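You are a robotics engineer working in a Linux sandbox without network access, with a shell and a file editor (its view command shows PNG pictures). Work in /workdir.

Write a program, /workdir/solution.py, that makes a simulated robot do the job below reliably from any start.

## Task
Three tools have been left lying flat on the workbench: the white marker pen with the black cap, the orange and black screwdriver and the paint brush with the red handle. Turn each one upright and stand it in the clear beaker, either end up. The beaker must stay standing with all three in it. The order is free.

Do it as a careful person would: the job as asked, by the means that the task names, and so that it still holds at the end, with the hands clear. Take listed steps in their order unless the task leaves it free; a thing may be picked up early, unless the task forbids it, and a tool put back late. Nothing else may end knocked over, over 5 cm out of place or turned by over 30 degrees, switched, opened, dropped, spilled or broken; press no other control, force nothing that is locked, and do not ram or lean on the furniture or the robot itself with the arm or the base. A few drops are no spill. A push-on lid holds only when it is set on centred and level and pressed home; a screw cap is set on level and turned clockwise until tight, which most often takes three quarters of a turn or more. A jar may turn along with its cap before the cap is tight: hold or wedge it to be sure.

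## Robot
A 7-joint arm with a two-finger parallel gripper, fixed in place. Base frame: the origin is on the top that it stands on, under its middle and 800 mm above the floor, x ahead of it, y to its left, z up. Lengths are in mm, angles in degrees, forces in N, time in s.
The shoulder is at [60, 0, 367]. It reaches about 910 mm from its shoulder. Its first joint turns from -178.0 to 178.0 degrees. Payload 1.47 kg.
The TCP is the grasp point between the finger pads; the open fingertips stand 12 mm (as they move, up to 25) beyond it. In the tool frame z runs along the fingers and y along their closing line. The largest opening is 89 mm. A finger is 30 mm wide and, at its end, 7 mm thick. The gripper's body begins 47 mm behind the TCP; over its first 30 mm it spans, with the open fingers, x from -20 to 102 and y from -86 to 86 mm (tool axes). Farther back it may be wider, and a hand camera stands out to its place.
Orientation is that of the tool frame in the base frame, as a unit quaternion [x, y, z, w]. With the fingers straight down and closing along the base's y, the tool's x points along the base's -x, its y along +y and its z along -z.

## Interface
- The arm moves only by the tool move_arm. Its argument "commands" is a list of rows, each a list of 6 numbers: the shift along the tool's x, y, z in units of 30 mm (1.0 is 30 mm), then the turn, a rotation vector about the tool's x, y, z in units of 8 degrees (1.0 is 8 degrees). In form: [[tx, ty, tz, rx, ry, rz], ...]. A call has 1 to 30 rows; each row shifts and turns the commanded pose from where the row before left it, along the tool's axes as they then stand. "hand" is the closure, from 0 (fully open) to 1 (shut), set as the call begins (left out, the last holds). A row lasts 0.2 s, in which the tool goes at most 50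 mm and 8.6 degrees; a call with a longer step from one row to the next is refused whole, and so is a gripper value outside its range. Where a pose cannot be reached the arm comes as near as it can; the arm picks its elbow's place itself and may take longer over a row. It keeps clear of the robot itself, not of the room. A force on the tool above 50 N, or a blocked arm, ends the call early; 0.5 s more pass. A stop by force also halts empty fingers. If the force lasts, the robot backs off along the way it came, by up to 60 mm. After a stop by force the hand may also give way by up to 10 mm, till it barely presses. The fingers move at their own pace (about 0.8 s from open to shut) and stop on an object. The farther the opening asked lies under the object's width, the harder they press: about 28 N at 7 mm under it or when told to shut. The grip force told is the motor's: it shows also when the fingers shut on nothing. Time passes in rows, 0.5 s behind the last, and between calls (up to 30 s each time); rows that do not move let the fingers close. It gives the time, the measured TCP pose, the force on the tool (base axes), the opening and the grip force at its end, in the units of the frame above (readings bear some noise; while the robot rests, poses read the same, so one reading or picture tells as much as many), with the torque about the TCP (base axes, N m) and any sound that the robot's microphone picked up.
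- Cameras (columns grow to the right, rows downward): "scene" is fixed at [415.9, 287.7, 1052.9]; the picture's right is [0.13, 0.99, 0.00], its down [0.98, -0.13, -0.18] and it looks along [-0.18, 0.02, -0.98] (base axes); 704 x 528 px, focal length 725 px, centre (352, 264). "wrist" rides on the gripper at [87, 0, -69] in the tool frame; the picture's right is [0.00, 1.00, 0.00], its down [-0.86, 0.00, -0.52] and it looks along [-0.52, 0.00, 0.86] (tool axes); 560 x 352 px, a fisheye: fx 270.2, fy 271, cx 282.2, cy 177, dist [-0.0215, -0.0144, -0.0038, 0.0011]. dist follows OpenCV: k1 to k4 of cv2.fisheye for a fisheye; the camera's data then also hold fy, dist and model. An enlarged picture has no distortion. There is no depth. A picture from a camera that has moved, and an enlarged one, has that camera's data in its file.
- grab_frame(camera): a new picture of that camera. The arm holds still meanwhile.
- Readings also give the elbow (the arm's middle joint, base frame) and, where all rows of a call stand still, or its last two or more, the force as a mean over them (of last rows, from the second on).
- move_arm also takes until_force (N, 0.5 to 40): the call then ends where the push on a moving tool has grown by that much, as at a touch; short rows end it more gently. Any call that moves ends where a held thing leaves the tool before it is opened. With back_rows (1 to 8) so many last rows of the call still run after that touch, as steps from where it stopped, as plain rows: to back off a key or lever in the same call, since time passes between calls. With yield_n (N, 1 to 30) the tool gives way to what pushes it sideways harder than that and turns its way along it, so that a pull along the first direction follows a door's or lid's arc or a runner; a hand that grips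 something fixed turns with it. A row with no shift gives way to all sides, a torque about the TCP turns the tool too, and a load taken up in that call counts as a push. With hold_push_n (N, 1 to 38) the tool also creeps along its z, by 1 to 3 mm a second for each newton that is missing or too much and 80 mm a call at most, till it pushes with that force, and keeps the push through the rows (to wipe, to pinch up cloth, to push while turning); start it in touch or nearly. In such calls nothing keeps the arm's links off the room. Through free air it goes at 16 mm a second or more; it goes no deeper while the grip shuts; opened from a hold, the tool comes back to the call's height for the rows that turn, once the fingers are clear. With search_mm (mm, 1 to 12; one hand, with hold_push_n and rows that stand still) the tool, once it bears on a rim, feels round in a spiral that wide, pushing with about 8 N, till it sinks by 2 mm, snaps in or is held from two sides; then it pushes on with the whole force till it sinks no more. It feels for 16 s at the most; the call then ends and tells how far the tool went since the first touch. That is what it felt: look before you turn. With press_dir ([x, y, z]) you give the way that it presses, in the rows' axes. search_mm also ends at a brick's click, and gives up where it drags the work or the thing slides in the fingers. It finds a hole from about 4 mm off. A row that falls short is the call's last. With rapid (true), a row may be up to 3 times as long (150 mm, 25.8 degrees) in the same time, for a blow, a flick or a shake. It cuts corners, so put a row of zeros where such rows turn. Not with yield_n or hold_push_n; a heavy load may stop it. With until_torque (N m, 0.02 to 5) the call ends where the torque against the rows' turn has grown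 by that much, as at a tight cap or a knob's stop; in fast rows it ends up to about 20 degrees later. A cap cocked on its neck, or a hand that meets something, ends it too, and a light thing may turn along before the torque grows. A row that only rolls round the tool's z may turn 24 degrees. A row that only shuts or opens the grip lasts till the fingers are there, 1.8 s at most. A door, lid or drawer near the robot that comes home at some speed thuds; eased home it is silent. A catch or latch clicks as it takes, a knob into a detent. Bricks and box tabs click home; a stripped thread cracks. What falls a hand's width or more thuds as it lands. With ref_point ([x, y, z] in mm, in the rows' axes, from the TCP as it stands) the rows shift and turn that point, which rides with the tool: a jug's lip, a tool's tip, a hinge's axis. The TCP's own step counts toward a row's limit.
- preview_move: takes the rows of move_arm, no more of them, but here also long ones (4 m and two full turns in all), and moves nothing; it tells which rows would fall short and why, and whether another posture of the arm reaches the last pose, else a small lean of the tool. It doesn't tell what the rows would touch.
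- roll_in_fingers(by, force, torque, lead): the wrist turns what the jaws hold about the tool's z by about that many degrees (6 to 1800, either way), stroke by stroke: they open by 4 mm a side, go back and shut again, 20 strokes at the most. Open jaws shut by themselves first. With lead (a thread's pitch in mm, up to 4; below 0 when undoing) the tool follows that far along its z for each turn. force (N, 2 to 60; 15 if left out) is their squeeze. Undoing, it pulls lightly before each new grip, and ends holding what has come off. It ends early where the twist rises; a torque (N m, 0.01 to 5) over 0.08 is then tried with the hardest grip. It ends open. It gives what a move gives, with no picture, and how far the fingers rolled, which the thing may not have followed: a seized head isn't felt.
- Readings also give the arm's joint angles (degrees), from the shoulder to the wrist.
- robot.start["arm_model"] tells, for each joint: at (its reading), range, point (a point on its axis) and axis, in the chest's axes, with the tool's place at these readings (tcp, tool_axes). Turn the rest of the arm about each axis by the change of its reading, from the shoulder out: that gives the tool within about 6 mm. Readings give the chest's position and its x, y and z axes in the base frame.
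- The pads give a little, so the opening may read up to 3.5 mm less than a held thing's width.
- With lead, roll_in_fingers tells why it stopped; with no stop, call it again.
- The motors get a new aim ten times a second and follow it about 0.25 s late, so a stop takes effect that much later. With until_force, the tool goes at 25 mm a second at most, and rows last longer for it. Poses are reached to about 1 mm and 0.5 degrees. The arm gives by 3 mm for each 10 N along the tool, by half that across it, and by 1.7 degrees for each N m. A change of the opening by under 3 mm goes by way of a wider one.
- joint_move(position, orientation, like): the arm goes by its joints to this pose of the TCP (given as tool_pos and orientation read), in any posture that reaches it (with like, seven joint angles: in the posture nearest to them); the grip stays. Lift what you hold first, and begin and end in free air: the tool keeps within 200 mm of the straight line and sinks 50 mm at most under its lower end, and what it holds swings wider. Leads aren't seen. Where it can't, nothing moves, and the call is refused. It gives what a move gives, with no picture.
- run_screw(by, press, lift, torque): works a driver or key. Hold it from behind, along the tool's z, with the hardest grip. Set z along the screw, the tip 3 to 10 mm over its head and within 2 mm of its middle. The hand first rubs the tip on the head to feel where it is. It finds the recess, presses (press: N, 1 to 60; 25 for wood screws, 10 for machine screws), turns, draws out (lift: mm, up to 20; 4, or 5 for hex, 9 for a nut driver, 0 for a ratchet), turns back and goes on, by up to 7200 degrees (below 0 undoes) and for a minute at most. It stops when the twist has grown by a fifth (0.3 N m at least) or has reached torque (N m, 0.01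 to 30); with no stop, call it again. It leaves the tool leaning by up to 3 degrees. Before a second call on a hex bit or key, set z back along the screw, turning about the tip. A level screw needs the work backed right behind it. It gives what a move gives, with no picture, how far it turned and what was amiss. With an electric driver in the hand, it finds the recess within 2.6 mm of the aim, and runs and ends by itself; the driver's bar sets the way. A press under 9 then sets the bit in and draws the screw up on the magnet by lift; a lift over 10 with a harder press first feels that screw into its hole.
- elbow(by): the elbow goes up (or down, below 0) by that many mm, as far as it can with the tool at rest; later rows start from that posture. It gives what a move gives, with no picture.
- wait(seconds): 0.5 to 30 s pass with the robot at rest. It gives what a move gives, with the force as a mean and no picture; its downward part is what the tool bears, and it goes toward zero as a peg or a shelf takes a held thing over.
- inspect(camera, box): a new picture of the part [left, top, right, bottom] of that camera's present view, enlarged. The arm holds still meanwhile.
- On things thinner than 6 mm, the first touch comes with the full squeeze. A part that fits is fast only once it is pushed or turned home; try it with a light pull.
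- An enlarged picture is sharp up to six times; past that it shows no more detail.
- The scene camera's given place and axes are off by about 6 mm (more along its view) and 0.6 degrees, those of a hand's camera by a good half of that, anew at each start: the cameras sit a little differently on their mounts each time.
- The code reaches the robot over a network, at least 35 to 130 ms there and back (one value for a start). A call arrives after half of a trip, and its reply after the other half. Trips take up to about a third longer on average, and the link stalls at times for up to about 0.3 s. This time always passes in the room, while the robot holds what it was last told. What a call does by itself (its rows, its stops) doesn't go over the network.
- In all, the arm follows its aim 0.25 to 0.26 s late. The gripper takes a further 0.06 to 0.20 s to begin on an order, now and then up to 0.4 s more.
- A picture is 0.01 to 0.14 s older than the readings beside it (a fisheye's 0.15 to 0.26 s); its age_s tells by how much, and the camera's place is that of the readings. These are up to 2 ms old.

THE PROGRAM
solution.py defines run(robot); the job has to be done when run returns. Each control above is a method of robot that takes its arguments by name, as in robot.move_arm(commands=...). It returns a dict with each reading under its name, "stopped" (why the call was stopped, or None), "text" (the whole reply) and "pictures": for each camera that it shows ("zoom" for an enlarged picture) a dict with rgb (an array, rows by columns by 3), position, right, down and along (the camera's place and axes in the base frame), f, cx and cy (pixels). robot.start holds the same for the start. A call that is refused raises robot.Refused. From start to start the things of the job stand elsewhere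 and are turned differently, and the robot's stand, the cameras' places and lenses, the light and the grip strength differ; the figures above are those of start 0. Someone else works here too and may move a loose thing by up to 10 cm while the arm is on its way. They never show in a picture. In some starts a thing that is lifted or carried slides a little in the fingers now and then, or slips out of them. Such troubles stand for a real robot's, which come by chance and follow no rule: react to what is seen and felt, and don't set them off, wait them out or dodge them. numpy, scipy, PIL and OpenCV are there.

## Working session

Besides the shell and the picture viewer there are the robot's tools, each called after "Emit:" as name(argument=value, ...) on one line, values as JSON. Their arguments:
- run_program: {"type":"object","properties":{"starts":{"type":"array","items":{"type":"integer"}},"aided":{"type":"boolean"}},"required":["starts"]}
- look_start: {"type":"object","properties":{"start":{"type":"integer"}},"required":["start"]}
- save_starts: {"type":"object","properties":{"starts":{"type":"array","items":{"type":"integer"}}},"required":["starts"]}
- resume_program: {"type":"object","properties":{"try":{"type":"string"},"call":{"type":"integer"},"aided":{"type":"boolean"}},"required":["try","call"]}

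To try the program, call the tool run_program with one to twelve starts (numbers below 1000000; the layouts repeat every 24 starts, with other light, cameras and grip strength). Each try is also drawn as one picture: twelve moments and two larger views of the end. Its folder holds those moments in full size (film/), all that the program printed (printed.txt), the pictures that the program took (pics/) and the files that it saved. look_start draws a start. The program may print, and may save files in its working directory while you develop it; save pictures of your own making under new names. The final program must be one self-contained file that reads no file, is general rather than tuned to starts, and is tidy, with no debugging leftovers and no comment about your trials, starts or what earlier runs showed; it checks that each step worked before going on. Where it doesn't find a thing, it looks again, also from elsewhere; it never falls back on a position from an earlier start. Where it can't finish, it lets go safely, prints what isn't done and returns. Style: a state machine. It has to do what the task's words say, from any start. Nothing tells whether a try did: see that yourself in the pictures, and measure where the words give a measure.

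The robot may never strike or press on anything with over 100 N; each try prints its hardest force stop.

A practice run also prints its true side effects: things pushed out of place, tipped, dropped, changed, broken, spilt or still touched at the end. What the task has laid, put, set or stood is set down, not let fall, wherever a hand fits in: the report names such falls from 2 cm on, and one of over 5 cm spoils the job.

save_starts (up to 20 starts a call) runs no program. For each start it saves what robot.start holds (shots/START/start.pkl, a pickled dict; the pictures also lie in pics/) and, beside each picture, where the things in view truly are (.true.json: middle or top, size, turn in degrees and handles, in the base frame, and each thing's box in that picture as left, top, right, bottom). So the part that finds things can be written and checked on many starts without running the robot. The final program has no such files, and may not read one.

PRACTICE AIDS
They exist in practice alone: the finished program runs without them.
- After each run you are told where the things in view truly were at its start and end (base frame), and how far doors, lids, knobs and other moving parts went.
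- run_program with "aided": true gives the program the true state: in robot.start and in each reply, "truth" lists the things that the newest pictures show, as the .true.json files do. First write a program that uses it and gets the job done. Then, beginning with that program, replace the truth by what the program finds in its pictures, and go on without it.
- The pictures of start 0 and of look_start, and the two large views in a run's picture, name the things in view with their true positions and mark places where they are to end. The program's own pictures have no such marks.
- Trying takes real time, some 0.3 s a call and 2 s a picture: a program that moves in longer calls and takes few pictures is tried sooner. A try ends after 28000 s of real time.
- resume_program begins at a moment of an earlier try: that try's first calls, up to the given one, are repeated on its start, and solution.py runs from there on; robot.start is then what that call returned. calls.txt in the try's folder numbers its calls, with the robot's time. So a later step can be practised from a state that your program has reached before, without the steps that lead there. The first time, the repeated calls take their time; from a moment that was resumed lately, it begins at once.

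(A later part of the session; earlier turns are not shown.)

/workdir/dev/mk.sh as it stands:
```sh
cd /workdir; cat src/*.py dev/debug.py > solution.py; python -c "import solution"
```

```bash
cd /workdir && cat src/40_plans.py src/45_beaker.py
```

```text
# ---------------------------------------------------------------- plans

# at: distance from the foot.  lean: of the wrist, along the tool and away from the camera.  roll: about the tool.
# flipped: the camera is on the side of the tool's top, not of its foot.
# skew: the fingers come down turned by so much, and turn the tool along with them as they close.
Grasp = namedtuple("Grasp", "at lean roll flipped skew", defaults=(0, False, 0))
LOOK_HEIGHT = 115.0


def grip_width(tool, at):
    return 2 * half_width(tool, at + np.linspace(-15, 15, 7)).max()


def open_width(tool, grasp):
    skew = np.radians(abs(grasp.skew))
    return (grip_width(tool, grasp.at) + 30 * np.sin(skew)) / np.cos(skew) + 18


def squared(pose, grasp):
    """A lying tool's pose once the fingers have closed on it."""
    centre, turn = along(pose, grasp.at), rotation(grasp.skew * UP)
    return Pose(centre + turn @ (pose.p - centre), turn @ pose.R)


def pad_depth(tool, grasp):
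    """How far the pads' lowest corner can reach under the tool's axis and stay just off the bench."""
    roll, height = np.radians(abs(grasp.roll)), np.interp(grasp.at, (0, tool.length), tool.rest)
    return min((height - 1.3 - (open_width(tool, grasp) / 2 + 6) * np.sin(roll)) / np.cos(roll), 13.0)


def grasp_pose(tool, pose, grasp):
    """The hand's pose with the pads round a lying tool."""
    pose = squared(pose, grasp)
    direction = heading(bearing(pose.R[:, 0]) + 180 * grasp.flipped)
    roll = rotation(pose.R[:, 0] * grasp.roll)
    R = roll @ hand_axes(direction, grasp.lean)
    depth, slope = pad_depth(tool, grasp), np.tan(np.radians(grasp.lean)) + 1e-9
    ahead = np.clip(depth * (1 / slope - slope) / 2, -14, 14)
    corner = along(pose, grasp.at) + ahead * direction - depth * roll @ UP
    return Pose(corner - R @ [-15 * np.sign(slope), 0, finger_reach(grip_width(tool, grasp.at))], R)


def in_hand(tool, grasp):
    """A tool's pose in the hand's frame, as it is gripped."""
    pose = lying(tool, (0, 0), 0)
    return compose(inverse(grasp_pose(tool, pose, grasp)), Pose(pose.p, pose.R @ rotation([grasp.roll, 0, 0])))


def descent(hand):
    """The poses by which the hand comes down to a grasp, or goes up from it in reverse."""
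    return [shifted(hand, height * UP) for height in (LOOK_HEIGHT, 70, 30, 0)]


def rate_grasps(tool, poses, grasps, surroundings):
    """Joint margins and gaps, by pose and grasp."""
    plans = [descent(grasp_pose(tool, pose, grasp)) for pose in poses for grasp in grasps]
    opening = max(open_width(tool, grasp) for grasp in grasps)
    margin, gap = surroundings.rate(plans, opening, on_bench=True)
    return margin.reshape(len(poses), -1), gap.reshape(len(poses), -1)


def raising_grasps(tool, leans=(42,)):
    """The grasps from which a tool can be stood up, the best first."""
    grasps = [Grasp(tool.grip, lean, roll) for lean in leans for roll in (0, -4, 4, -8, 8)]
    return sorted((grasp for grasp in grasps if pad_depth(tool, grasp) > 4.5),
                  key=lambda grasp: abs(grasp.roll) / 2 - grasp.lean)


def plan_raising(tool, pose, surroundings, leans=(42, 36), least_gap=12):
    """A grasp from which the tool can be stood up, with no place to bring it to first; or None."""
    grasps = raising_grasps(tool, leans)
    (margin,), (gap,) = rate_grasps(tool, [pose], grasps, surroundings)
    easy = (margin > 4) & (gap > least_gap)
    return (grasps[np.argmax(easy)], None) if easy.any() else None


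def free_spots(tool, surroundings, count=150):
    """Poses in which the tool would lie well clear on bare bench, the roomiest first."""
    bench = surroundings.bench
    middles = bench.grid[::6, ::6][bench.room[::6, ::6] > 40]
    distance = np.linalg.norm(middles - surroundings.kinematics.shoulder, axis=1)
    middles = middles[(distance > 300) & (distance < 680)]
    angles = np.arange(0, 360, 15.0)
    s = np.linspace(0, tool.length, 9)
    points = middles[:, None, None] + (s - tool.length / 2)[:, None] * heading(angles)[:, None]
    room = bench.look_up(bench.room, points)
    for x, y, radius, _ in surroundings.posts:
        room = np.minimum(room, np.hypot(points[..., 0] - x, points[..., 1] - y) - radius - 15)
    for centres, radii in surroundings.things:
        room = np.minimum(room, (np.linalg.norm(points[..., None, :2] - centres[:, :2], axis=-1) - radii).min(-1))
    room = (room - half_width(tool, s)).min(2)
    ranked = np.argsort(-room.ravel())[:int((room > 12).sum())]
    spread = ranked[np.unique((np.linspace(0, 1, count) ** 2 * (len(ranked) - 1)).astype(int))] if len(ranked) else []
    return [(lying(tool, middles[i // len(angles)], angles[i % len(angles)]), room.flat[i]) for i in spread]


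def plan_laying(tool, pose, grasps, merits, surroundings):
    """One of these grasps, and a place to which it can bring the tool to be stood up from there; or None."""
    spots = free_spots(tool, surroundings)
    if not grasps or not spots:
        return None
    places, room = zip(*spots)
    next_margin, next_gap = rate_grasps(tool, places, raising_grasps(tool), surroundings)
    ease = np.where((next_margin > 7) & (next_gap > 18),
                    np.minimum(next_margin, 20) / 2 + np.minimum(next_gap, 40) / 2, -np.inf).max(1)
    ease += np.minimum(room, 55) - [np.linalg.norm(along(place, tool.length / 2) - along(pose, tool.length / 2)) / 30
                                    + angle_between(place.R, pose.R) / 20 for place in places]
    good = [i for i in np.argsort(-ease)[:24] if np.isfinite(ease[i])]
    if not good:
        return None
    margin, gap = rate_grasps(tool, [places[i] for i in good], [g._replace(skew=0) for g in grasps], surroundings)
    total = np.where((margin > 3) & (gap > 12), ease[good][:, None] + merits, -np.inf)
    place, grasp = np.unravel_index(np.argmax(total), total.shape)
    return (grasps[grasp], places[good[place]]) if np.isfinite(total.max()) else None


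def easy_grasps(tool, pose, places, surroundings, failed, skews=(0,)):
    """The best grasps at these places along a lying tool, and their merits.

    The places are in order of preference. Grasps like those that have failed there come last.
    """
    grasps, merits = [], []
    for (rank, at), skew in product(enumerate(places), skews):
        choices = product((-25, -12, 0, 12, 25, 38), (-21, -14, -7, 0, 7, 14, 21), (False, True))
        some = [grasp for choice in choices if pad_depth(tool, grasp := Grasp(at, *choice, skew)) > 3.5]
        if skew and (grip_width(tool, at) > 33 or not surroundings.has_room(tool, squared(pose, some[0]))):
            continue
        (margin,), (gap,) = rate_grasps(tool, [pose], some, surroundings)
        cost = [max(grasp.lean / 6, -grasp.lean / 2) + grasp.roll ** 2 / 25 + abs(skew) / 3 + 6 * rank
                + 15 * sum((other.at, other.flipped) == (at, grasp.flipped) for other in failed) for grasp in some]
        ease = np.minimum(margin, 15) + np.minimum(gap, 20) - cost
        grasps += some
        merits += list(np.where((margin > -2) & (gap > -3), ease, -np.inf))
    usable = [i for i in np.argsort(merits)[::-1][:16] if np.isfinite(merits[i])]
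    return [grasps[i] for i in usable], [merits[i] for i in usable]


def plan_relaying(tool, pose, surroundings, failed, skews=(0,)):
    """A grasp and a new place for a tool that cannot be stood up from where it lies, or None."""
    return plan_laying(tool, pose, *easy_grasps(tool, pose, tool.balance, surroundings, failed, skews), surroundings)


def under_plate(tool, pose):
    """Whether the stand's plate would be in the way of lifting the tool."""
    centres, radii = tool_balls(tool, pose)
    return (from_plate(centres, 2) - radii).min() < 8


def plan_dragging(tool, pose, surroundings, failed):
    """A grasp and a place to which it can draw a tool along the bench, out from under the plate; or None."""
    bench, (centres, radii) = surroundings.bench, tool_balls(tool, pose)
    shifts = (np.arange(30, 181, 25.0)[:, None, None] * heading(np.arange(0, 360, 15.0))).reshape(-1, 3)
    ends = centres + shifts[:, None]
    freed = (from_plate(ends, 2) - radii).min(1)
    good = (freed > 20) & (bench.look_up(bench.inland, ends).min(1) > 10)
    shifts, freed = shifts[good], freed[good]
    places = (*tool.balance, tool.length - 45, tool.length - 20, 16.0)
    for grasp in easy_grasps(tool, pose, places, surroundings, failed)[0] if good.any() else []:
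        hand, load = grasp_pose(tool, pose, grasp), tool_balls(tool, in_hand(tool, grasp))
        plans = [[shifted(hand, share * shift) for share in (0.25, 0.5, 0.75, 1)] for shift in shifts]
        margin, gap = surroundings.rate(plans, open_width(tool, grasp), load, on_bench=True)
        scores = np.where((margin > 0) & (gap > 0), np.minimum(gap, 20) + np.minimum(freed, 50) / 2, -np.inf)
        if np.isfinite(scores.max()):
            return grasp, shifted(pose, shifts[np.argmax(scores - np.linalg.norm(shifts, axis=1) / 10)])
    return None


def plan_picking(tool, pose, surroundings, failed):
    """A grasp for a lying tool, with the place to which it must be brought first (or None); or None."""
    if under_plate(tool, pose):
        return plan_dragging(tool, pose, surroundings, failed)
    return (len(failed) < 2 and plan_raising(tool, pose, surroundings)
            or plan_relaying(tool, pose, surroundings, failed)
            or plan_raising(tool, pose, surroundings, (42, 36, 30), 0)
            or plan_relaying(tool, pose, surroundings, failed, (-35, -25, -15, 15, 25, 35)))


def camera_at(point, angle, lean=CAMERA_LEAN):
    """The hand's pose with its camera at this point. With less lean, the view swings from down toward `angle`."""
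    R = hand_axes(heading(angle), lean)
    return Pose(point - R @ CAMERA, R)


def vantage_points(shoulder, middle):
    """The hand's poses for a search round the angle `middle`: down on the bench, then slanting under the plate."""
    down = [(reach, turn, 420, CAMERA_LEAN) for reach, turn in
            ((480, 0), (640, 0), (560, -22), (430, -35), (560, 22), (430, 35))]
    slanting = [(430, turn, 210, -22) for turn in (25, 0, -25)]
    return [camera_at(shoulder + reach * heading(middle + turn) + height * UP, middle + turn + 180, lean)
            for reach, turn, height, lean in down + slanting]


def watching(beaker, side):
    """The hand's pose for a view into the beaker from that side."""
    return camera_at(beaker + 205 * heading(side) + 280 * UP, side + 180, -15)


# ---------------------------------------------------------------- room in the beaker

def swept_section(tool, distance):
    """Half width and half thickness, where the part that goes into the beaker counts as thick as it gets."""
    thickest = np.where(distance < RIM_HEIGHT, 33.0, distance)
    return half_width(tool, thickest), half_width(tool, thickest, thickness=True)


def room_in_beaker(tool, poses, contents):
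    """The gaps to the wall and the contents of a tool standing in these poses: the least, and that at the mouth."""
    s = np.r_[np.linspace(8, 92, 6), np.arange(104, tool.length, 14.0)]
    width, radii = swept_section(tool, s)
    across = np.outer([-1, 1], width - radii)
    local = np.column_stack([np.tile(s, 2), across.ravel(), np.zeros(across.size)])
    centres, radii = poses.p[..., None, :] + local @ np.swapaxes(poses.R, -1, -2), np.tile(radii, 2)
    gaps = np.where(local[:, 0] < RIM_HEIGHT, BORE_RADIUS - np.linalg.norm(centres[..., :2], axis=-1), np.inf)
    for other, pose in contents.items():
        nearest = np.clip((centres - pose.p) @ pose.R[:, 0], 0, other.length)
        size = swept_section(other, nearest - 10)[0]
        gaps = np.minimum(gaps, np.linalg.norm(centres - along(pose, nearest), axis=-1) - size)
    gaps = gaps - radii
    return gaps.min(-1), gaps[..., np.abs(local[:, 0] - RIM_HEIGHT) < 20].min(-1)


def roomiest_line(tool, contents, side):
    """The line (x, y at the floor; x, y at the mouth) with most room for the tool, that room and the line's merit."""
    def rooms(lines):
        return room_in_beaker(tool, standing(lines[..., :2], lines[..., 2:], side), contents)

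    def merit(lines, _=None):
        least, mouth = rooms(lines)
        return least + mouth / 2 - np.linalg.norm(lines[..., :2] - lines[..., 2:], axis=-1) / 20

    line = climb(merit, np.tile(np.random.default_rng(0).uniform(-24, 24, (400, 2)), 2), 4.0)
    return line, rooms(line)[0], merit(line)


def ways_to_rest(tool, line, side, contents):
    """Ways (lists of lines) from the line of entry to a steady place at the wall that leaves room for the next tool."""
    foot, mouth = line[:2], line[2:]
    wall = BORE_RADIUS - swept_section(tool, np.array(50.0))[1] - 0.5

    def fits(trial):
        return room_in_beaker(tool, standing(trial[:2], trial[2:], side), contents)[0] > 0

    if not contents:
        return [[np.tile(-(wall + 1) * heading(side)[:2], 2)]]
    if tool is not MARKER:
        return [[line]]
    ways = []
    for sense in (1, -1):
        way = [line]
        for turn in np.arange(0, 150, 4.0):
            trial = (wall - 0.5) * heading(bearing(mouth) + sense * np.array([max(turn - 38, 0), turn]))[:, :2].ravel()
            if turn > 20 and not fits(trial):
                break
            way.append(trial)
        ways.append(way[::-1][::4][::-1])
    return ways


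Insertion = namedtuple("Insertion", "side line way room")
ALL_SIDES = np.arange(0, 360, 15.0)


def hand_for(line, side, beaker, held, height=0.0):
    """The hand's pose with the held tool on this line, drawn up along it by `height`."""
    pose = standing(line[:2], line[2:], side)
    return compose(Pose(beaker + along(pose, height), pose.R), inverse(held))


def plan_insertion(tool, held, beaker, contents, surroundings, sides):
    """The side, line and way to rest that suit both the beaker's contents and the arm, or None.

    The hand never reaches across a tool that already stands in the beaker.
    """
    entries = [roomiest_line(tool, contents, side) for side in (sides if tool is BRUSH else sides[:1])]
    options, plans, scores = [], [], []
    for side, (line, room, merit) in zip(sides, cycle(entries)):
        if any((along(pose, other.grip)[:2] - line[2:]) @ heading(side)[:2] > 10 for other, pose in contents.items()):
            continue
        for way in ways_to_rest(tool, line, side, contents):
            rest = hand_for(way[-1], side, beaker, held)
            options.append(Insertion(side, line, way, room))
            plans.append([hand_for(line, side, beaker, held, height) for height in (110, 55, 0)]
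                         + [rest, shifted(rest, 80 * heading(side))])
            inland = surroundings.bench.look_up(surroundings.bench.inland, beaker + 75 * heading(side))
            scores.append(3 * merit + len(way) / 2 + min(inland, 50) / (20 if contents else 6))
    if not options:
        return None
    margin, gap = surroundings.rate(plans, grip_width(tool, tool.grip) + 8)
    scores += np.minimum(margin, 25) / 3 + np.minimum(gap, 8) + np.minimum(gap, 25) / 6
    if not contents:    # the later tools come from about the same side, and lower
        around = [[shifted(hand_for(np.zeros(4), side + by, beaker, held), -10 * UP) for by in (-45, -20, 0, 20, 45)]
                  for side in sides]
        later_margin, later_gap = surroundings.rate(around, 30)
        scores += np.clip(later_margin, -20, 25) / 2 + np.minimum(later_gap, 12) / 2
    scores = np.where((margin > 2) & (gap > -4), scores, -np.inf)
    return options[np.argmax(scores)] if np.isfinite(scores.max()) else None


def plan_taking_out(tool, pose, held, beaker, surroundings):
    """The side from which the hand can take hold of a standing tool, and the hand's pose for that; or None."""
    line = np.r_[pose.p[:2], at_mouth(pose)]
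    sides = bearing(pose.R[:, 2]) + np.arange(0, 360, 180 if tool is BRUSH else 15)
    plans = [[shifted(hand_for(line, side, beaker, held), by * heading(side)) for by in (80, 30)]
             + [hand_for(line, side, beaker, held, height) for height in (0, 55, 115)] for side in sides]
    margin, gap = surroundings.rate(plans, open_width(tool, raising_grasps(tool)[0]))
    scores = np.where((margin > 2) & (gap > -7), np.minimum(margin, 25) / 3 + np.minimum(gap, 8), -np.inf)
    side = sides[np.argmax(scores)]
    return (side, hand_for(line, side, beaker, held)) if np.isfinite(scores.max()) else None
```

```bash
cd /workdir && cat src/50_job.py
```

```text
# ---------------------------------------------------------------- the job

class Unsure(Exception):
    """The wrist camera does not show how the tool sits in the fingers."""


class Job:
    """The state machine. Each state is a method that returns the next state, or None at the end."""
    MOST_PICKS = 12    # for each tool
    MOST_STEPS = 400

    def __init__(self, robot):
        self.robot, self.arm, self.eyes = robot, Arm(robot), Eyes(robot)
        self.overview = View(robot.start["pictures"]["scene"])
        self.bench = self.beaker = None
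        self.lying, self.stood = {}, {}    # poses: on the bench, and about the beaker's centre
        self.unseen = set()                # tools that should be in the beaker but did not show there
        self.mistaken = []                 # (tool, pose) where a closer look showed no such tool
        self.failed = []                   # (tool, pose, grasp) that did not get hold of the tool
        self.given_up = {}
        self.picks, self.misses = Counter(), Counter()
        self.picked_from = {}
        self.tool = self.grasp = self.place = self.insertion = None
        self.dragging = False              # whether the tool is to be drawn to its place, not lifted
        self.held = None                   # the pose of the tool in the hand's frame, while it is held
        self.way_out = None                # the hand's pose over the beaker, while the held tool is in it
        self.side = 0.0                    # the side of the beaker from which the last tool went in

    def run(self):
        state, steps = self.survey, 0
        while state is not None:
            steps += 1
            if steps == self.MOST_STEPS:
                state = self.give_up
            try:
                state = state()
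            except Dropped:
                print(f"The {self.tool.name} has slipped out of the fingers.")
                state = self.after_drop
            except Unsure:
                print(f"The {self.tool.name} does not sit in the fingers as it should.")
                state = self.after_slide
            except (Blocked, self.robot.Refused, ValueError, LookupError) as trouble:
                print(f"The step '{state.__name__}' has failed: {trouble}")
                self.misses["block"] += 1
                state = (self.after_block if self.misses["block"] < 10 else
                         self.give_up if self.misses["block"] < 13 else self.report)

    # -------- what is where

    def wanted(self):
        return [tool for tool in TOOLS if tool not in self.stood and tool not in self.given_up]

    def contents(self, without=None):
        """Spheres that cover the tools in the beaker."""
        return [tool_balls(tool, shifted(pose, self.beaker))
                for tool, pose in self.stood.items() if tool is not without]

    def surroundings(self, without=None):
        things = [tool_balls(tool, pose) for tool, pose in self.lying.items() if tool is not without]
        return Surroundings(self.arm.kinematics, self.bench, self.beaker, things + self.contents(without))

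    def look(self, size=350):
        """A steady, enlarged view from the wrist. The held tool's pose in the hand is taken from it."""
        self.arm.rest()
        view, hand = self.eyes.wrist(size), self.arm.pose
        blockers = [hand_in_view(hand, self.arm.opening)]
        if self.held is not None:
            gripped = compose(hand, in_hand(self.tool, self.grasp))
            last = compose(hand, self.held)
            pose, quality = find_held(view.behind(self.contents()), self.tool, gripped, last, self.grasp.at)
            if quality < (LIKELY if displacement(self.tool, last, pose) < 12 else SURE):
                raise Unsure
            self.held = compose(inverse(hand), pose)
            blockers.append(tool_balls(self.tool, pose))
        return view.behind(blockers)

    def spot_beaker(self, view, reach, enough=FAIR):
        """The beaker's centre in this view: where it was last, or else within reach of there; or None."""
        contents = [tool_balls(tool, pose) for tool, pose in self.stood.items()]
        fits = find_beaker(view, view.aim() if self.beaker is None else self.beaker, reach, contents)
        if self.beaker is not None:
            centre, quality = fit_beaker([view], self.beaker, (8, 4, 2), contents)
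            fits.append((centre, quality + LIKELY - enough))
        centre, quality = max(fits, key=lambda fit: fit[1], default=(None, 0))
        return centre if quality > LIKELY else None

    def spot_lying(self, view, tool, reach, skip=()):
        """A lying tool's pose in this view: where it was last, or else within reach of there; or None."""
        last = self.lying.get(tool)
        if last is not None:
            pose, quality = fit_lying(view, tool, last, (10, 5, 2))
            if quality > SURE:
                return pose
        middle = view.aim() if last is None else along(last, tool.length / 2)
        for pose, quality in find_lying(view, tool, middle, reach):
            if quality > SURE and all(displacement(tool, pose, place) > 20 for other, place in skip if other is tool):
                return pose
        return None

    def note_lying(self, tool, pose):
        if pose is None:
            self.lying.pop(tool, None)
        else:
            self.lying[tool] = pose
            self.stood.pop(tool, None)
            self.unseen.discard(tool)

    def spot_contents(self, views):
        """Brings the poses of the tools in the beaker up to date, the last one first. Gives those not seen."""
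        unseen = set()
        for tool, expected in reversed(list(self.stood.items())):
            pose, quality = find_standing([view.behind(self.contents(without=tool)) for view in views],
                                          tool, self.beaker, expected)
            if quality > LIKELY:
                self.stood[tool] = pose
            else:
                unseen.add(tool)
        return unseen

    def close(self):
        """Closes the fingers. Tells whether they have stopped at the tool's width."""
        self.arm.set_fingers(0)
        if -4 < self.arm.opening - grip_width(self.tool, self.grasp.at) < 5:
            self.grasp = self.grasp._replace(skew=0)
            self.arm.least_width, self.held = 0.6 * self.arm.opening, in_hand(self.tool, self.grasp)
        return self.held is not None

    def park(self, least_turn=0):
        """Folds the arm away to the side where it hides least of the bench from the scene camera."""
        kinematics, around, middle = self.arm.kinematics, self.surroundings(), self.overview.aim()
        spots = (middle + np.arange(30, 301, 30.0)[:, None, None] * heading(np.arange(0, 360, 10.0))).reshape(-1, 3)
        angles = bearing(middle - kinematics.shoulder) + np.arange(-50, 51, 5)
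        q = np.array([[angle, -22, 0, 132, 0, 70, 0] for angle in angles])
        seen = np.array([self.overview.behind([kinematics.body(one)]).sees(spots).sum() for one in q])
        turn = np.abs(angles - self.arm.posture[0])
        q = q[np.argmax(np.where(around.clearance(q, FULL_OPENING) > 25, seen - turn / 30 - 500 * (turn < least_turn),
                                 -np.inf))]
        hand = kinematics.forward(q[None])[0]
        goal = Pose(hand.p[0], hand.R[0])
        if self.bench is None and self.arm.pose.p[2] > 300:
            self.arm.swing(goal, q)
        else:
            self.arm.travel(goal, around)

    # -------- states: finding things

    def survey(self):
        """Looks over the bench with the scene camera."""
        self.park(least_turn=50 * (self.misses["survey"] % 2))
        view = self.eyes.scene()
        beaker = self.spot_beaker(view, 500 if self.beaker is None else 160)
        if beaker is None and self.unseen == set(self.stood):
            self.beaker, self.stood, self.unseen = None, {}, set()
        elif beaker is not None and (self.beaker is None or np.linalg.norm(beaker - self.beaker) > 8):
            self.beaker = beaker
        for tool in self.wanted() + list(self.unseen):
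            self.note_lying(tool, self.spot_lying(view, tool, 500, self.mistaken))
        known = [tool_balls(tool, pose) for tool, pose in self.lying.items()] + self.contents()
        known += [] if self.beaker is None else [beaker_balls(self.beaker)]
        self.bench = BenchMap(view.behind([self.arm.kinematics.body(self.arm.posture)]), known)
        if self.beaker is None or any(tool not in self.lying for tool in self.wanted()):
            self.misses["survey"] += 1
            return self.survey if self.misses["survey"] % 2 else self.search
        self.misses["survey"] = 0
        return self.check if self.stood else self.choose

    def search(self):
        """Looks for what is missing with the wrist camera, from several places over the bench."""
        shoulder = self.arm.kinematics.shoulder
        for goal in vantage_points(shoulder, bearing(self.overview.aim() - shoulder)):
            missing = [tool for tool in self.wanted() + list(self.unseen) if tool not in self.lying]
            if not missing and self.beaker is not None:
                break
            if not self.surroundings().allows(goal):
                continue
            self.arm.travel(goal, self.surroundings(), FULL_OPENING)
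            view = self.look()
            if self.beaker is None:
                self.beaker = self.spot_beaker(view, 300)
            for tool in missing:
                self.note_lying(tool, self.spot_lying(view, tool, 300))
        for tool in self.wanted():
            if self.beaker is None or tool not in self.lying:
                self.given_up[tool] = "the beaker was not found" if self.beaker is None else "it was not found"
        return self.check if self.stood else self.choose

    def calibrate(self):
        """Looks at the beaker from several headings, which shows how both cameras sit."""
        middle = bearing(self.beaker - self.arm.kinematics.shoulder)
        views, centres = [], []
        for turn, lean in ((90, CAMERA_LEAN), (180, -10), (270, CAMERA_LEAN)):
            back = np.tan(np.radians(CAMERA_LEAN - lean)) * 170 * heading(middle + turn)
            goal = camera_at(self.beaker + (RIM_HEIGHT + 180) * UP - back, middle + turn, lean)
            if not self.surroundings().allows(goal):
                continue
            self.arm.travel(goal, self.surroundings(), FULL_OPENING)
            view = self.look()
            centre = self.spot_beaker(view, 140)
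            if centre is not None:
                if views and np.linalg.norm(centre - self.beaker) > 20:    # it has been moved
                    views = []
                    break
                views.append(view)
                centres.append(centre)
                self.beaker = centre
        centre = self.eyes.calibrate(views, centres) if len(views) > 1 else None
        if centre is None:
            self.misses["calibrate"] += 1
            return self.survey
        self.beaker = centre
        self.park()
        seen_at = self.spot_beaker(self.eyes.scene(), 40)
        if seen_at is not None and np.linalg.norm(centre - seen_at) < 35:
            self.eyes.scene_shift += centre - seen_at
        return self.survey

    # -------- states: picking up

    def choose(self):
        """Picks the next tool and its grasp: to stand it up from where it lies, or first to lay it elsewhere."""
        if self.wanted() and self.eyes.wrist_correction is None and self.misses["calibrate"] < 4:
            return self.calibrate
        for tool in self.wanted():
            if self.picks[tool] >= self.MOST_PICKS:
                self.given_up[tool] = "too many attempts failed"
                continue
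            around, pose = self.surroundings(without=tool), self.lying[tool]
            if self.stood and self.misses["room"] < 4:
                held = in_hand(tool, raising_grasps(tool)[0])
                plan = plan_insertion(tool, held, self.beaker, self.stood, around, ALL_SIDES)
                if plan is None or plan.room < tool.least_room:
                    self.misses["room"] += 1
                    return self.take_out
            failed = [grasp for other, place, grasp in self.failed
                      if other is tool and displacement(tool, place, pose) < 10]
            plan = plan_picking(tool, pose, around, failed)
            if plan is not None:
                self.tool, (self.grasp, self.place), self.dragging = tool, plan, under_plate(tool, pose)
                return self.approach
        self.given_up.update({tool: "the hand cannot get at it" for tool in self.wanted()})
        return self.start_over if self.given_up and not self.misses["round"] else self.finish

    def approach(self):
        """Looks at the tool from just above, and comes down round it."""
        tool, expected = self.tool, self.lying[self.tool]
        self.picks[tool] += 0.25
        above = descent(grasp_pose(tool, expected, self.grasp))[0]
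        self.arm.travel(above, self.surroundings(), open_width(tool, self.grasp))
        pose = self.spot_lying(self.look(), tool, 130)
        if pose is None:
            self.mistaken.append((tool, self.lying.pop(tool)))
            return self.survey
        self.lying[tool] = pose
        if displacement(tool, expected, pose) > 9 or under_plate(tool, pose) and not self.dragging:
            return self.choose
        hand = grasp_pose(tool, pose, self.grasp)
        self.arm.follow(descent(hand)[1:2])
        touched = self.arm.follow([shifted(hand, 2 * UP)], 5, touch=6)
        if not touched:
            self.lying[tool] = self.spot_lying(self.look(), tool, 110) or pose
        if touched or displacement(tool, pose, self.lying[tool]) > 6:
            self.failed.append((tool, pose, self.grasp))
            self.arm.follow([shifted(self.arm.pose, LOOK_HEIGHT * UP)])
            return self.survey
        return self.grip

    def grip(self):
        """Closes the fingers, makes sure of the tool's width and lifts it."""
        tool, grasp, pose = self.tool, self.grasp, self.lying[self.tool]
        self.picks[tool] += 0.75
        hand, self.picked_from[tool] = grasp_pose(tool, pose, grasp), pose
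        self.arm.settle(hand)
        if not self.close():
            self.failed.append((tool, pose, grasp))
            return self.let_go
        del self.lying[tool]
        if self.dragging:
            return self.drag
        self.arm.follow([shifted(hand, 12 * UP)], 6)
        self.arm.follow([shifted(hand, 80 * UP)], 18)
        if self.place is not None:
            return self.lay_down
        self.look()
        return self.carry

    def drag(self):
        """Draws the tool along the bench, out from under the stand's plate."""
        hand = grasp_pose(self.tool, self.place, self.grasp)
        self.arm.follow([shifted(self.arm.pose, 3 * UP), shifted(hand, 3 * UP), shifted(hand, UP)], 6)
        self.lying[self.tool] = self.place
        return self.let_go

    def lay_down(self):
        """Lays the held tool in its new place."""
        hand = grasp_pose(self.tool, self.place, self.grasp)
        load = tool_balls(self.tool, self.held)
        self.arm.travel(shifted(hand, 80 * UP), self.surroundings(), load=load, step=30, turn=6)
        self.arm.follow([shifted(hand, 45 * UP)], 15)
        if not self.arm.follow([shifted(hand, 8 * UP)], 5, touch=7):
            self.arm.follow([shifted(hand, -UP)], 2, touch=4)
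        self.lying[self.tool] = self.place
        return self.let_go

    def put_back(self):
        """Finds a place on the bench for the held tool, for a new try from there."""
        origin = self.picked_from[self.tool]
        _, self.place = plan_laying(self.tool, origin, [self.grasp], [0], self.surroundings()) or (None, origin)
        return self.lay_down

    def let_go(self):
        """Opens the fingers on the bench and goes up."""
        self.held, self.dragging = None, False
        self.arm.set_fingers(open_width(self.tool, self.grasp))
        self.arm.follow([shifted(self.arm.pose, 25 * UP)], 8)
        self.arm.follow([shifted(self.arm.pose, 95 * UP)])
        return self.survey

    # -------- states: standing a tool in the beaker

    def carry(self):
        """Turns the tool upright beside the beaker and looks at both."""
        tool, around = self.tool, self.surroundings()
        plan = plan_insertion(tool, self.held, self.beaker, self.stood, around, ALL_SIDES)
        if plan is None:
            return self.put_back
        spots = [75 * heading(plan.side) + by * heading(plan.side + 90) for by in (-62, 62)]
        goals = [hand_for(np.tile(spot[:2], 2), plan.side, self.beaker, self.held, 108) for spot in spots]
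        margin, gap = around.rate([[goal] for goal in goals], self.arm.opening)
        inland = self.bench.look_up(self.bench.inland, self.beaker + np.array(spots))
        goal = goals[np.argmax(np.minimum(margin, 12) + np.minimum(gap, 20) + np.minimum(inland, 80) / 4)]
        self.arm.travel(goal, around, load=tool_balls(tool, self.held), step=30, turn=6)
        beaker = self.spot_beaker(self.look(), 130)
        if beaker is None:
            return self.put_back
        moved, self.beaker = np.linalg.norm(beaker - self.beaker), beaker
        if moved > 15:
            return self.put_back if self.stood else self.carry_again
        sides = plan.side + np.arange(-30, 31, 7.5)
        self.insertion = plan_insertion(tool, self.held, beaker, self.stood, self.surroundings(), sides)
        return self.carry_again if self.insertion is None else self.aim

    def carry_again(self):
        """Tries the same once more, but not for ever."""
        self.misses[self.tool] += 1
        return self.carry if self.misses[self.tool] % 3 else self.put_back

    def on_line(self, height):
        """The hand's pose with the tool on its line of entry, its foot this high above the beaker's floor."""
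        return hand_for(self.insertion.line, self.insertion.side, self.beaker, self.held, height)

    def aim(self):
        """Brings the tool over the beaker's mouth and makes sure that the beaker is still there."""
        self.arm.follow([shifted(self.on_line(112), 45 * heading(self.insertion.side)), self.on_line(112)], 12, 4)
        beaker = self.spot_beaker(self.look(), 130, FAINT)
        if beaker is None or np.linalg.norm(beaker - self.beaker) > 6:
            return self.carry_again
        self.beaker = (2 * self.beaker + beaker) / 3
        self.side, self.way_out = self.insertion.side, self.on_line(125)
        self.arm.settle(self.on_line(102))
        return self.insert

    def insert(self):
        """Lowers the tool along its line, by feel, until it is just above the beaker's floor."""
        for height, step in ((72, 2.0), (6, 3.5)):
            goal = self.on_line(height)
            if self.arm.follow([goal], step, touch=2.5) and self.arm.follow([goal], 1.5, touch=2.5):
                break
        before = self.held
        beaker = self.spot_beaker(self.look(), 130, FAINT)
        if displacement(self.tool, before, self.held) < 6:    # the look through the glass is the less exact one
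            self.held = before
        pose = compose(self.arm.pose, self.held)
        if beaker is None or np.linalg.norm(at_mouth(pose) - beaker[:2]) > BORE_RADIUS or pose.p[2] > FLOOR_HEIGHT + 14:
            print(f"The {self.tool.name} has not reached the beaker's floor.")
            return self.withdraw
        self.beaker = beaker
        return self.release

    def withdraw(self):
        """Draws the tool out of the beaker by the way that it went in, and away from it."""
        above, self.way_out = self.way_out, None
        self.arm.follow([above], 6, 2)
        self.arm.follow([shifted(above, 60 * heading(self.side))], 15)
        return self.put_back

    def release(self):
        """Moves the tool to where it is to stay, sets it on the floor and lets go of it."""
        tool, side, way = self.tool, self.side, self.insertion.way
        height = compose(self.arm.pose, self.held).p[2] - FLOOR_HEIGHT + 3
        self.arm.follow([shifted(self.arm.pose, 3 * UP)]
                        + [hand_for(line, side, self.beaker, self.held, height) for line in way], 3, 1.5)
        self.arm.follow([hand_for(way[-1], side, self.beaker, self.held, -5)], 1.0, touch=2)
        self.stood[tool] = shifted(compose(self.arm.pose, self.held), -self.beaker)
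        self.misses["block"] = 0
        return self.draw_back

    def draw_back(self):
        """Opens the fingers and draws them back from the standing tool."""
        self.held, self.way_out, self.misses["check"] = None, None, 0
        self.arm.set_fingers(grip_width(self.tool, self.tool.grip) + (22 if self.tool is BRUSH else 10))
        self.arm.follow([shifted(self.arm.pose, 35 * heading(self.side) + 6 * UP)], 6)
        self.arm.follow([shifted(self.arm.pose, 55 * heading(self.side) + 15 * UP)], 20)
        return self.survey

    def take_out(self):
        """Takes hold of the tool that went in last, because it stands in the way of the next one."""
        tool = list(self.stood)[-1]
        self.tool, self.grasp, self.dragging = tool, raising_grasps(tool)[0], False
        held = in_hand(tool, self.grasp)
        plan = plan_taking_out(tool, self.stood[tool], held, self.beaker, self.surroundings(without=tool))
        if plan is None or tool in self.unseen:
            return self.choose
        self.side, hand = plan
        self.arm.travel(shifted(hand, 80 * heading(self.side)), self.surroundings(), open_width(tool, self.grasp))
        self.arm.follow([shifted(hand, 35 * heading(self.side))], 15)
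        if self.arm.follow([hand], 4, touch=3) or not self.close():
            return self.draw_back
        self.way_out = shifted(hand, 125 * self.stood.pop(tool).R[:, 0])
        self.arm.follow([shifted(self.arm.pose, 8 * UP)], 4)
        self.look()
        return self.withdraw

    def check(self):
        """Looks into the beaker from two sides or more, till all that should be in it has shown."""
        views, self.unseen = [], set(self.stood)
        for turn in (-40, 40, -100, 100, 0, -70, 70, 180):
            goal = watching(self.beaker, self.side + turn)
            if not self.surroundings().allows(goal):
                continue
            self.arm.travel(goal, self.surroundings(), FULL_OPENING)
            view = self.look(250)
            beaker = self.spot_beaker(view, 130)
            if beaker is None:
                continue
            views = views + [view] if np.linalg.norm(beaker - self.beaker) < 8 else [view]
            self.beaker = fit_beaker(views, beaker, (3, 2), [tool_balls(*item) for item in self.stood.items()])[0]
            if len(views) > 1:
                self.unseen = self.spot_contents(views)
                if not self.unseen or len(views) > 3:
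                    break
        self.misses["check"] = self.misses["check"] + 1 if self.unseen else 0
        return {1: self.survey, 2: self.search}.get(self.misses["check"], self.choose)

    # -------- states: trouble, and the end

    def after_drop(self):
        """Takes the empty hand away. A tool lost upright near the beaker may have fallen into it."""
        pose, self.held, self.way_out = compose(self.arm.pose, self.held), None, None
        self.arm.follow([shifted(self.arm.pose, 3 * UP)], opening=open_width(self.tool, self.grasp), touch=10)
        if pose.R[2, 0] < 0.8 or np.linalg.norm((pose.p - self.beaker)[:2]) > 70:
            return self.after_block
        self.side = bearing(pose.R[:, 2])
        self.stood[self.tool] = standing(np.zeros(2), np.zeros(2), self.side)
        self.unseen.add(self.tool)
        return self.draw_back

    def after_slide(self):
        """A tool in the beaker may have slid far down in the fingers, so it is to be drawn out farther."""
        if self.way_out is not None:
            self.way_out = shifted(self.way_out, (self.tool.length - self.grasp.at) * UP)
        return self.after_block

    def after_block(self):
        """Goes up, clear of whatever was in the way."""
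        self.arm.rest()
        if self.way_out is not None:
            return self.withdraw
        if self.dragging and self.held is not None:
            return self.let_go
        lowest = self.arm.pose.p[2] if self.held is None else compose(self.arm.pose, self.held).p[2]
        self.arm.follow([shifted(self.arm.pose, np.clip(150 - lowest, 25, 130) * UP)], 10)
        return self.survey if self.held is None else self.put_back

    def start_over(self):
        """Gives what was given up a second chance, now that the other tools are out of the way."""
        self.misses["round"] += 1
        self.given_up, self.mistaken, self.failed = {}, [], []
        return self.survey

    def give_up(self):
        """Lays down what is still in the hand, right below it."""
        self.misses["round"] += 1
        self.given_up.update({tool: "too much went wrong" for tool in self.wanted()})
        if self.held is None:
            return self.finish
        below = lying(self.tool, self.arm.pose.p, bearing(self.arm.pose.R[:, 1]) - 90 + 180 * self.grasp.flipped)
        hand = grasp_pose(self.tool, below, self.grasp)
        self.arm.follow([Pose(self.arm.pose.p, hand.R)], 15, 4)
        self.arm.follow([hand], 5, touch=6)
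        return self.let_go

    def finish(self):
        self.park()
        return self.report

    def report(self):
        for tool in TOOLS:
            if tool in self.unseen:
                print(f"The {tool.name} was put in the beaker, but the last look did not show it there.")
            elif tool not in self.stood:
                print(f"Not done: the {tool.name} is not in the beaker; {self.given_up.get(tool, 'the arm is stuck')}.")


def run(robot):
    Job(robot).run()
```

```bash
cd /workdir && sh dev/mk.sh && awk 'length>120{print FILENAME": "FNR}' src/*.py; cat dev/summ.py; ls runs
```

```text
import sys,glob,re
from collections import Counter
for r in sorted(sum((glob.glob(f'/workdir/runs/{a}_*') for a in sys.argv[1:]),[])):
    T=open(r+'/trace.txt').read()
    c=Counter(re.findall(r'== (\w+)',T))
    odd={k:v for k,v in c.items() if k in 'search put_back carry_again withdraw take_out after_drop after_block give_up'.split()}
    f=lambda pat:[float(x) for x in re.findall(pat,T)]
    print(r.split('/')[-1],'cal',c['calibrate'],'appr',c['approach'],'grip',c['grip'],'lay',c['lay_down'],odd,'| inland',min(f(r'inland (-?\d+)') or [0]),'top',max(f(r'top (\d+)') or [0]),'heldq',min(f(r'held q ([\d.]+)') or [0]),'standq',min(f(r'standing .*? q ([\d.]+)') or [0]),'room',f(r'plan paint brush side -?\d+ room (-?[\d.]+)')[-1:], 'None:',len(re.findall(r'beaker None',T)),len(re.findall(r'lying [a-z ]+ None',T)))
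003_start0
004_start0
005_start1
006_start1
007_start1
008_start0
008_start3
008_start4
008_start8
009_start1
009_start10
009_start11
009_start2
009_start5
009_start6
009_start7
009_start9
010_start10
010_start11
010_start5
010_start6
010_start7
010_start9
011_start10
011_start11
011_start2
011_start6
011_start7
011_start9
012_start24
012_start25
012_start26
012_start27
012_start28
012_start29
012_start30
012_start31
012_start32
012_start33
012_start34
012_start35
013_start48
013_start49
013_start50
013_start51
013_start52
013_start53
013_start54
013_start55
013_start56
013_start57
013_start58
013_start59
014_start1200
014_start1201
014_start1202
014_start1203
014_start1204
014_start1205
014_start1206
014_start1207
015_start1201
015_start1206
015_start72
015_start74
015_start75
015_start76
015_start77
015_start79
015_start80
015_start81
015_start82
015_start83
016_start1320
016_start1322
016_start1323
016_start1324
016_start1325
016_start1327
016_start1330
016_start75
```

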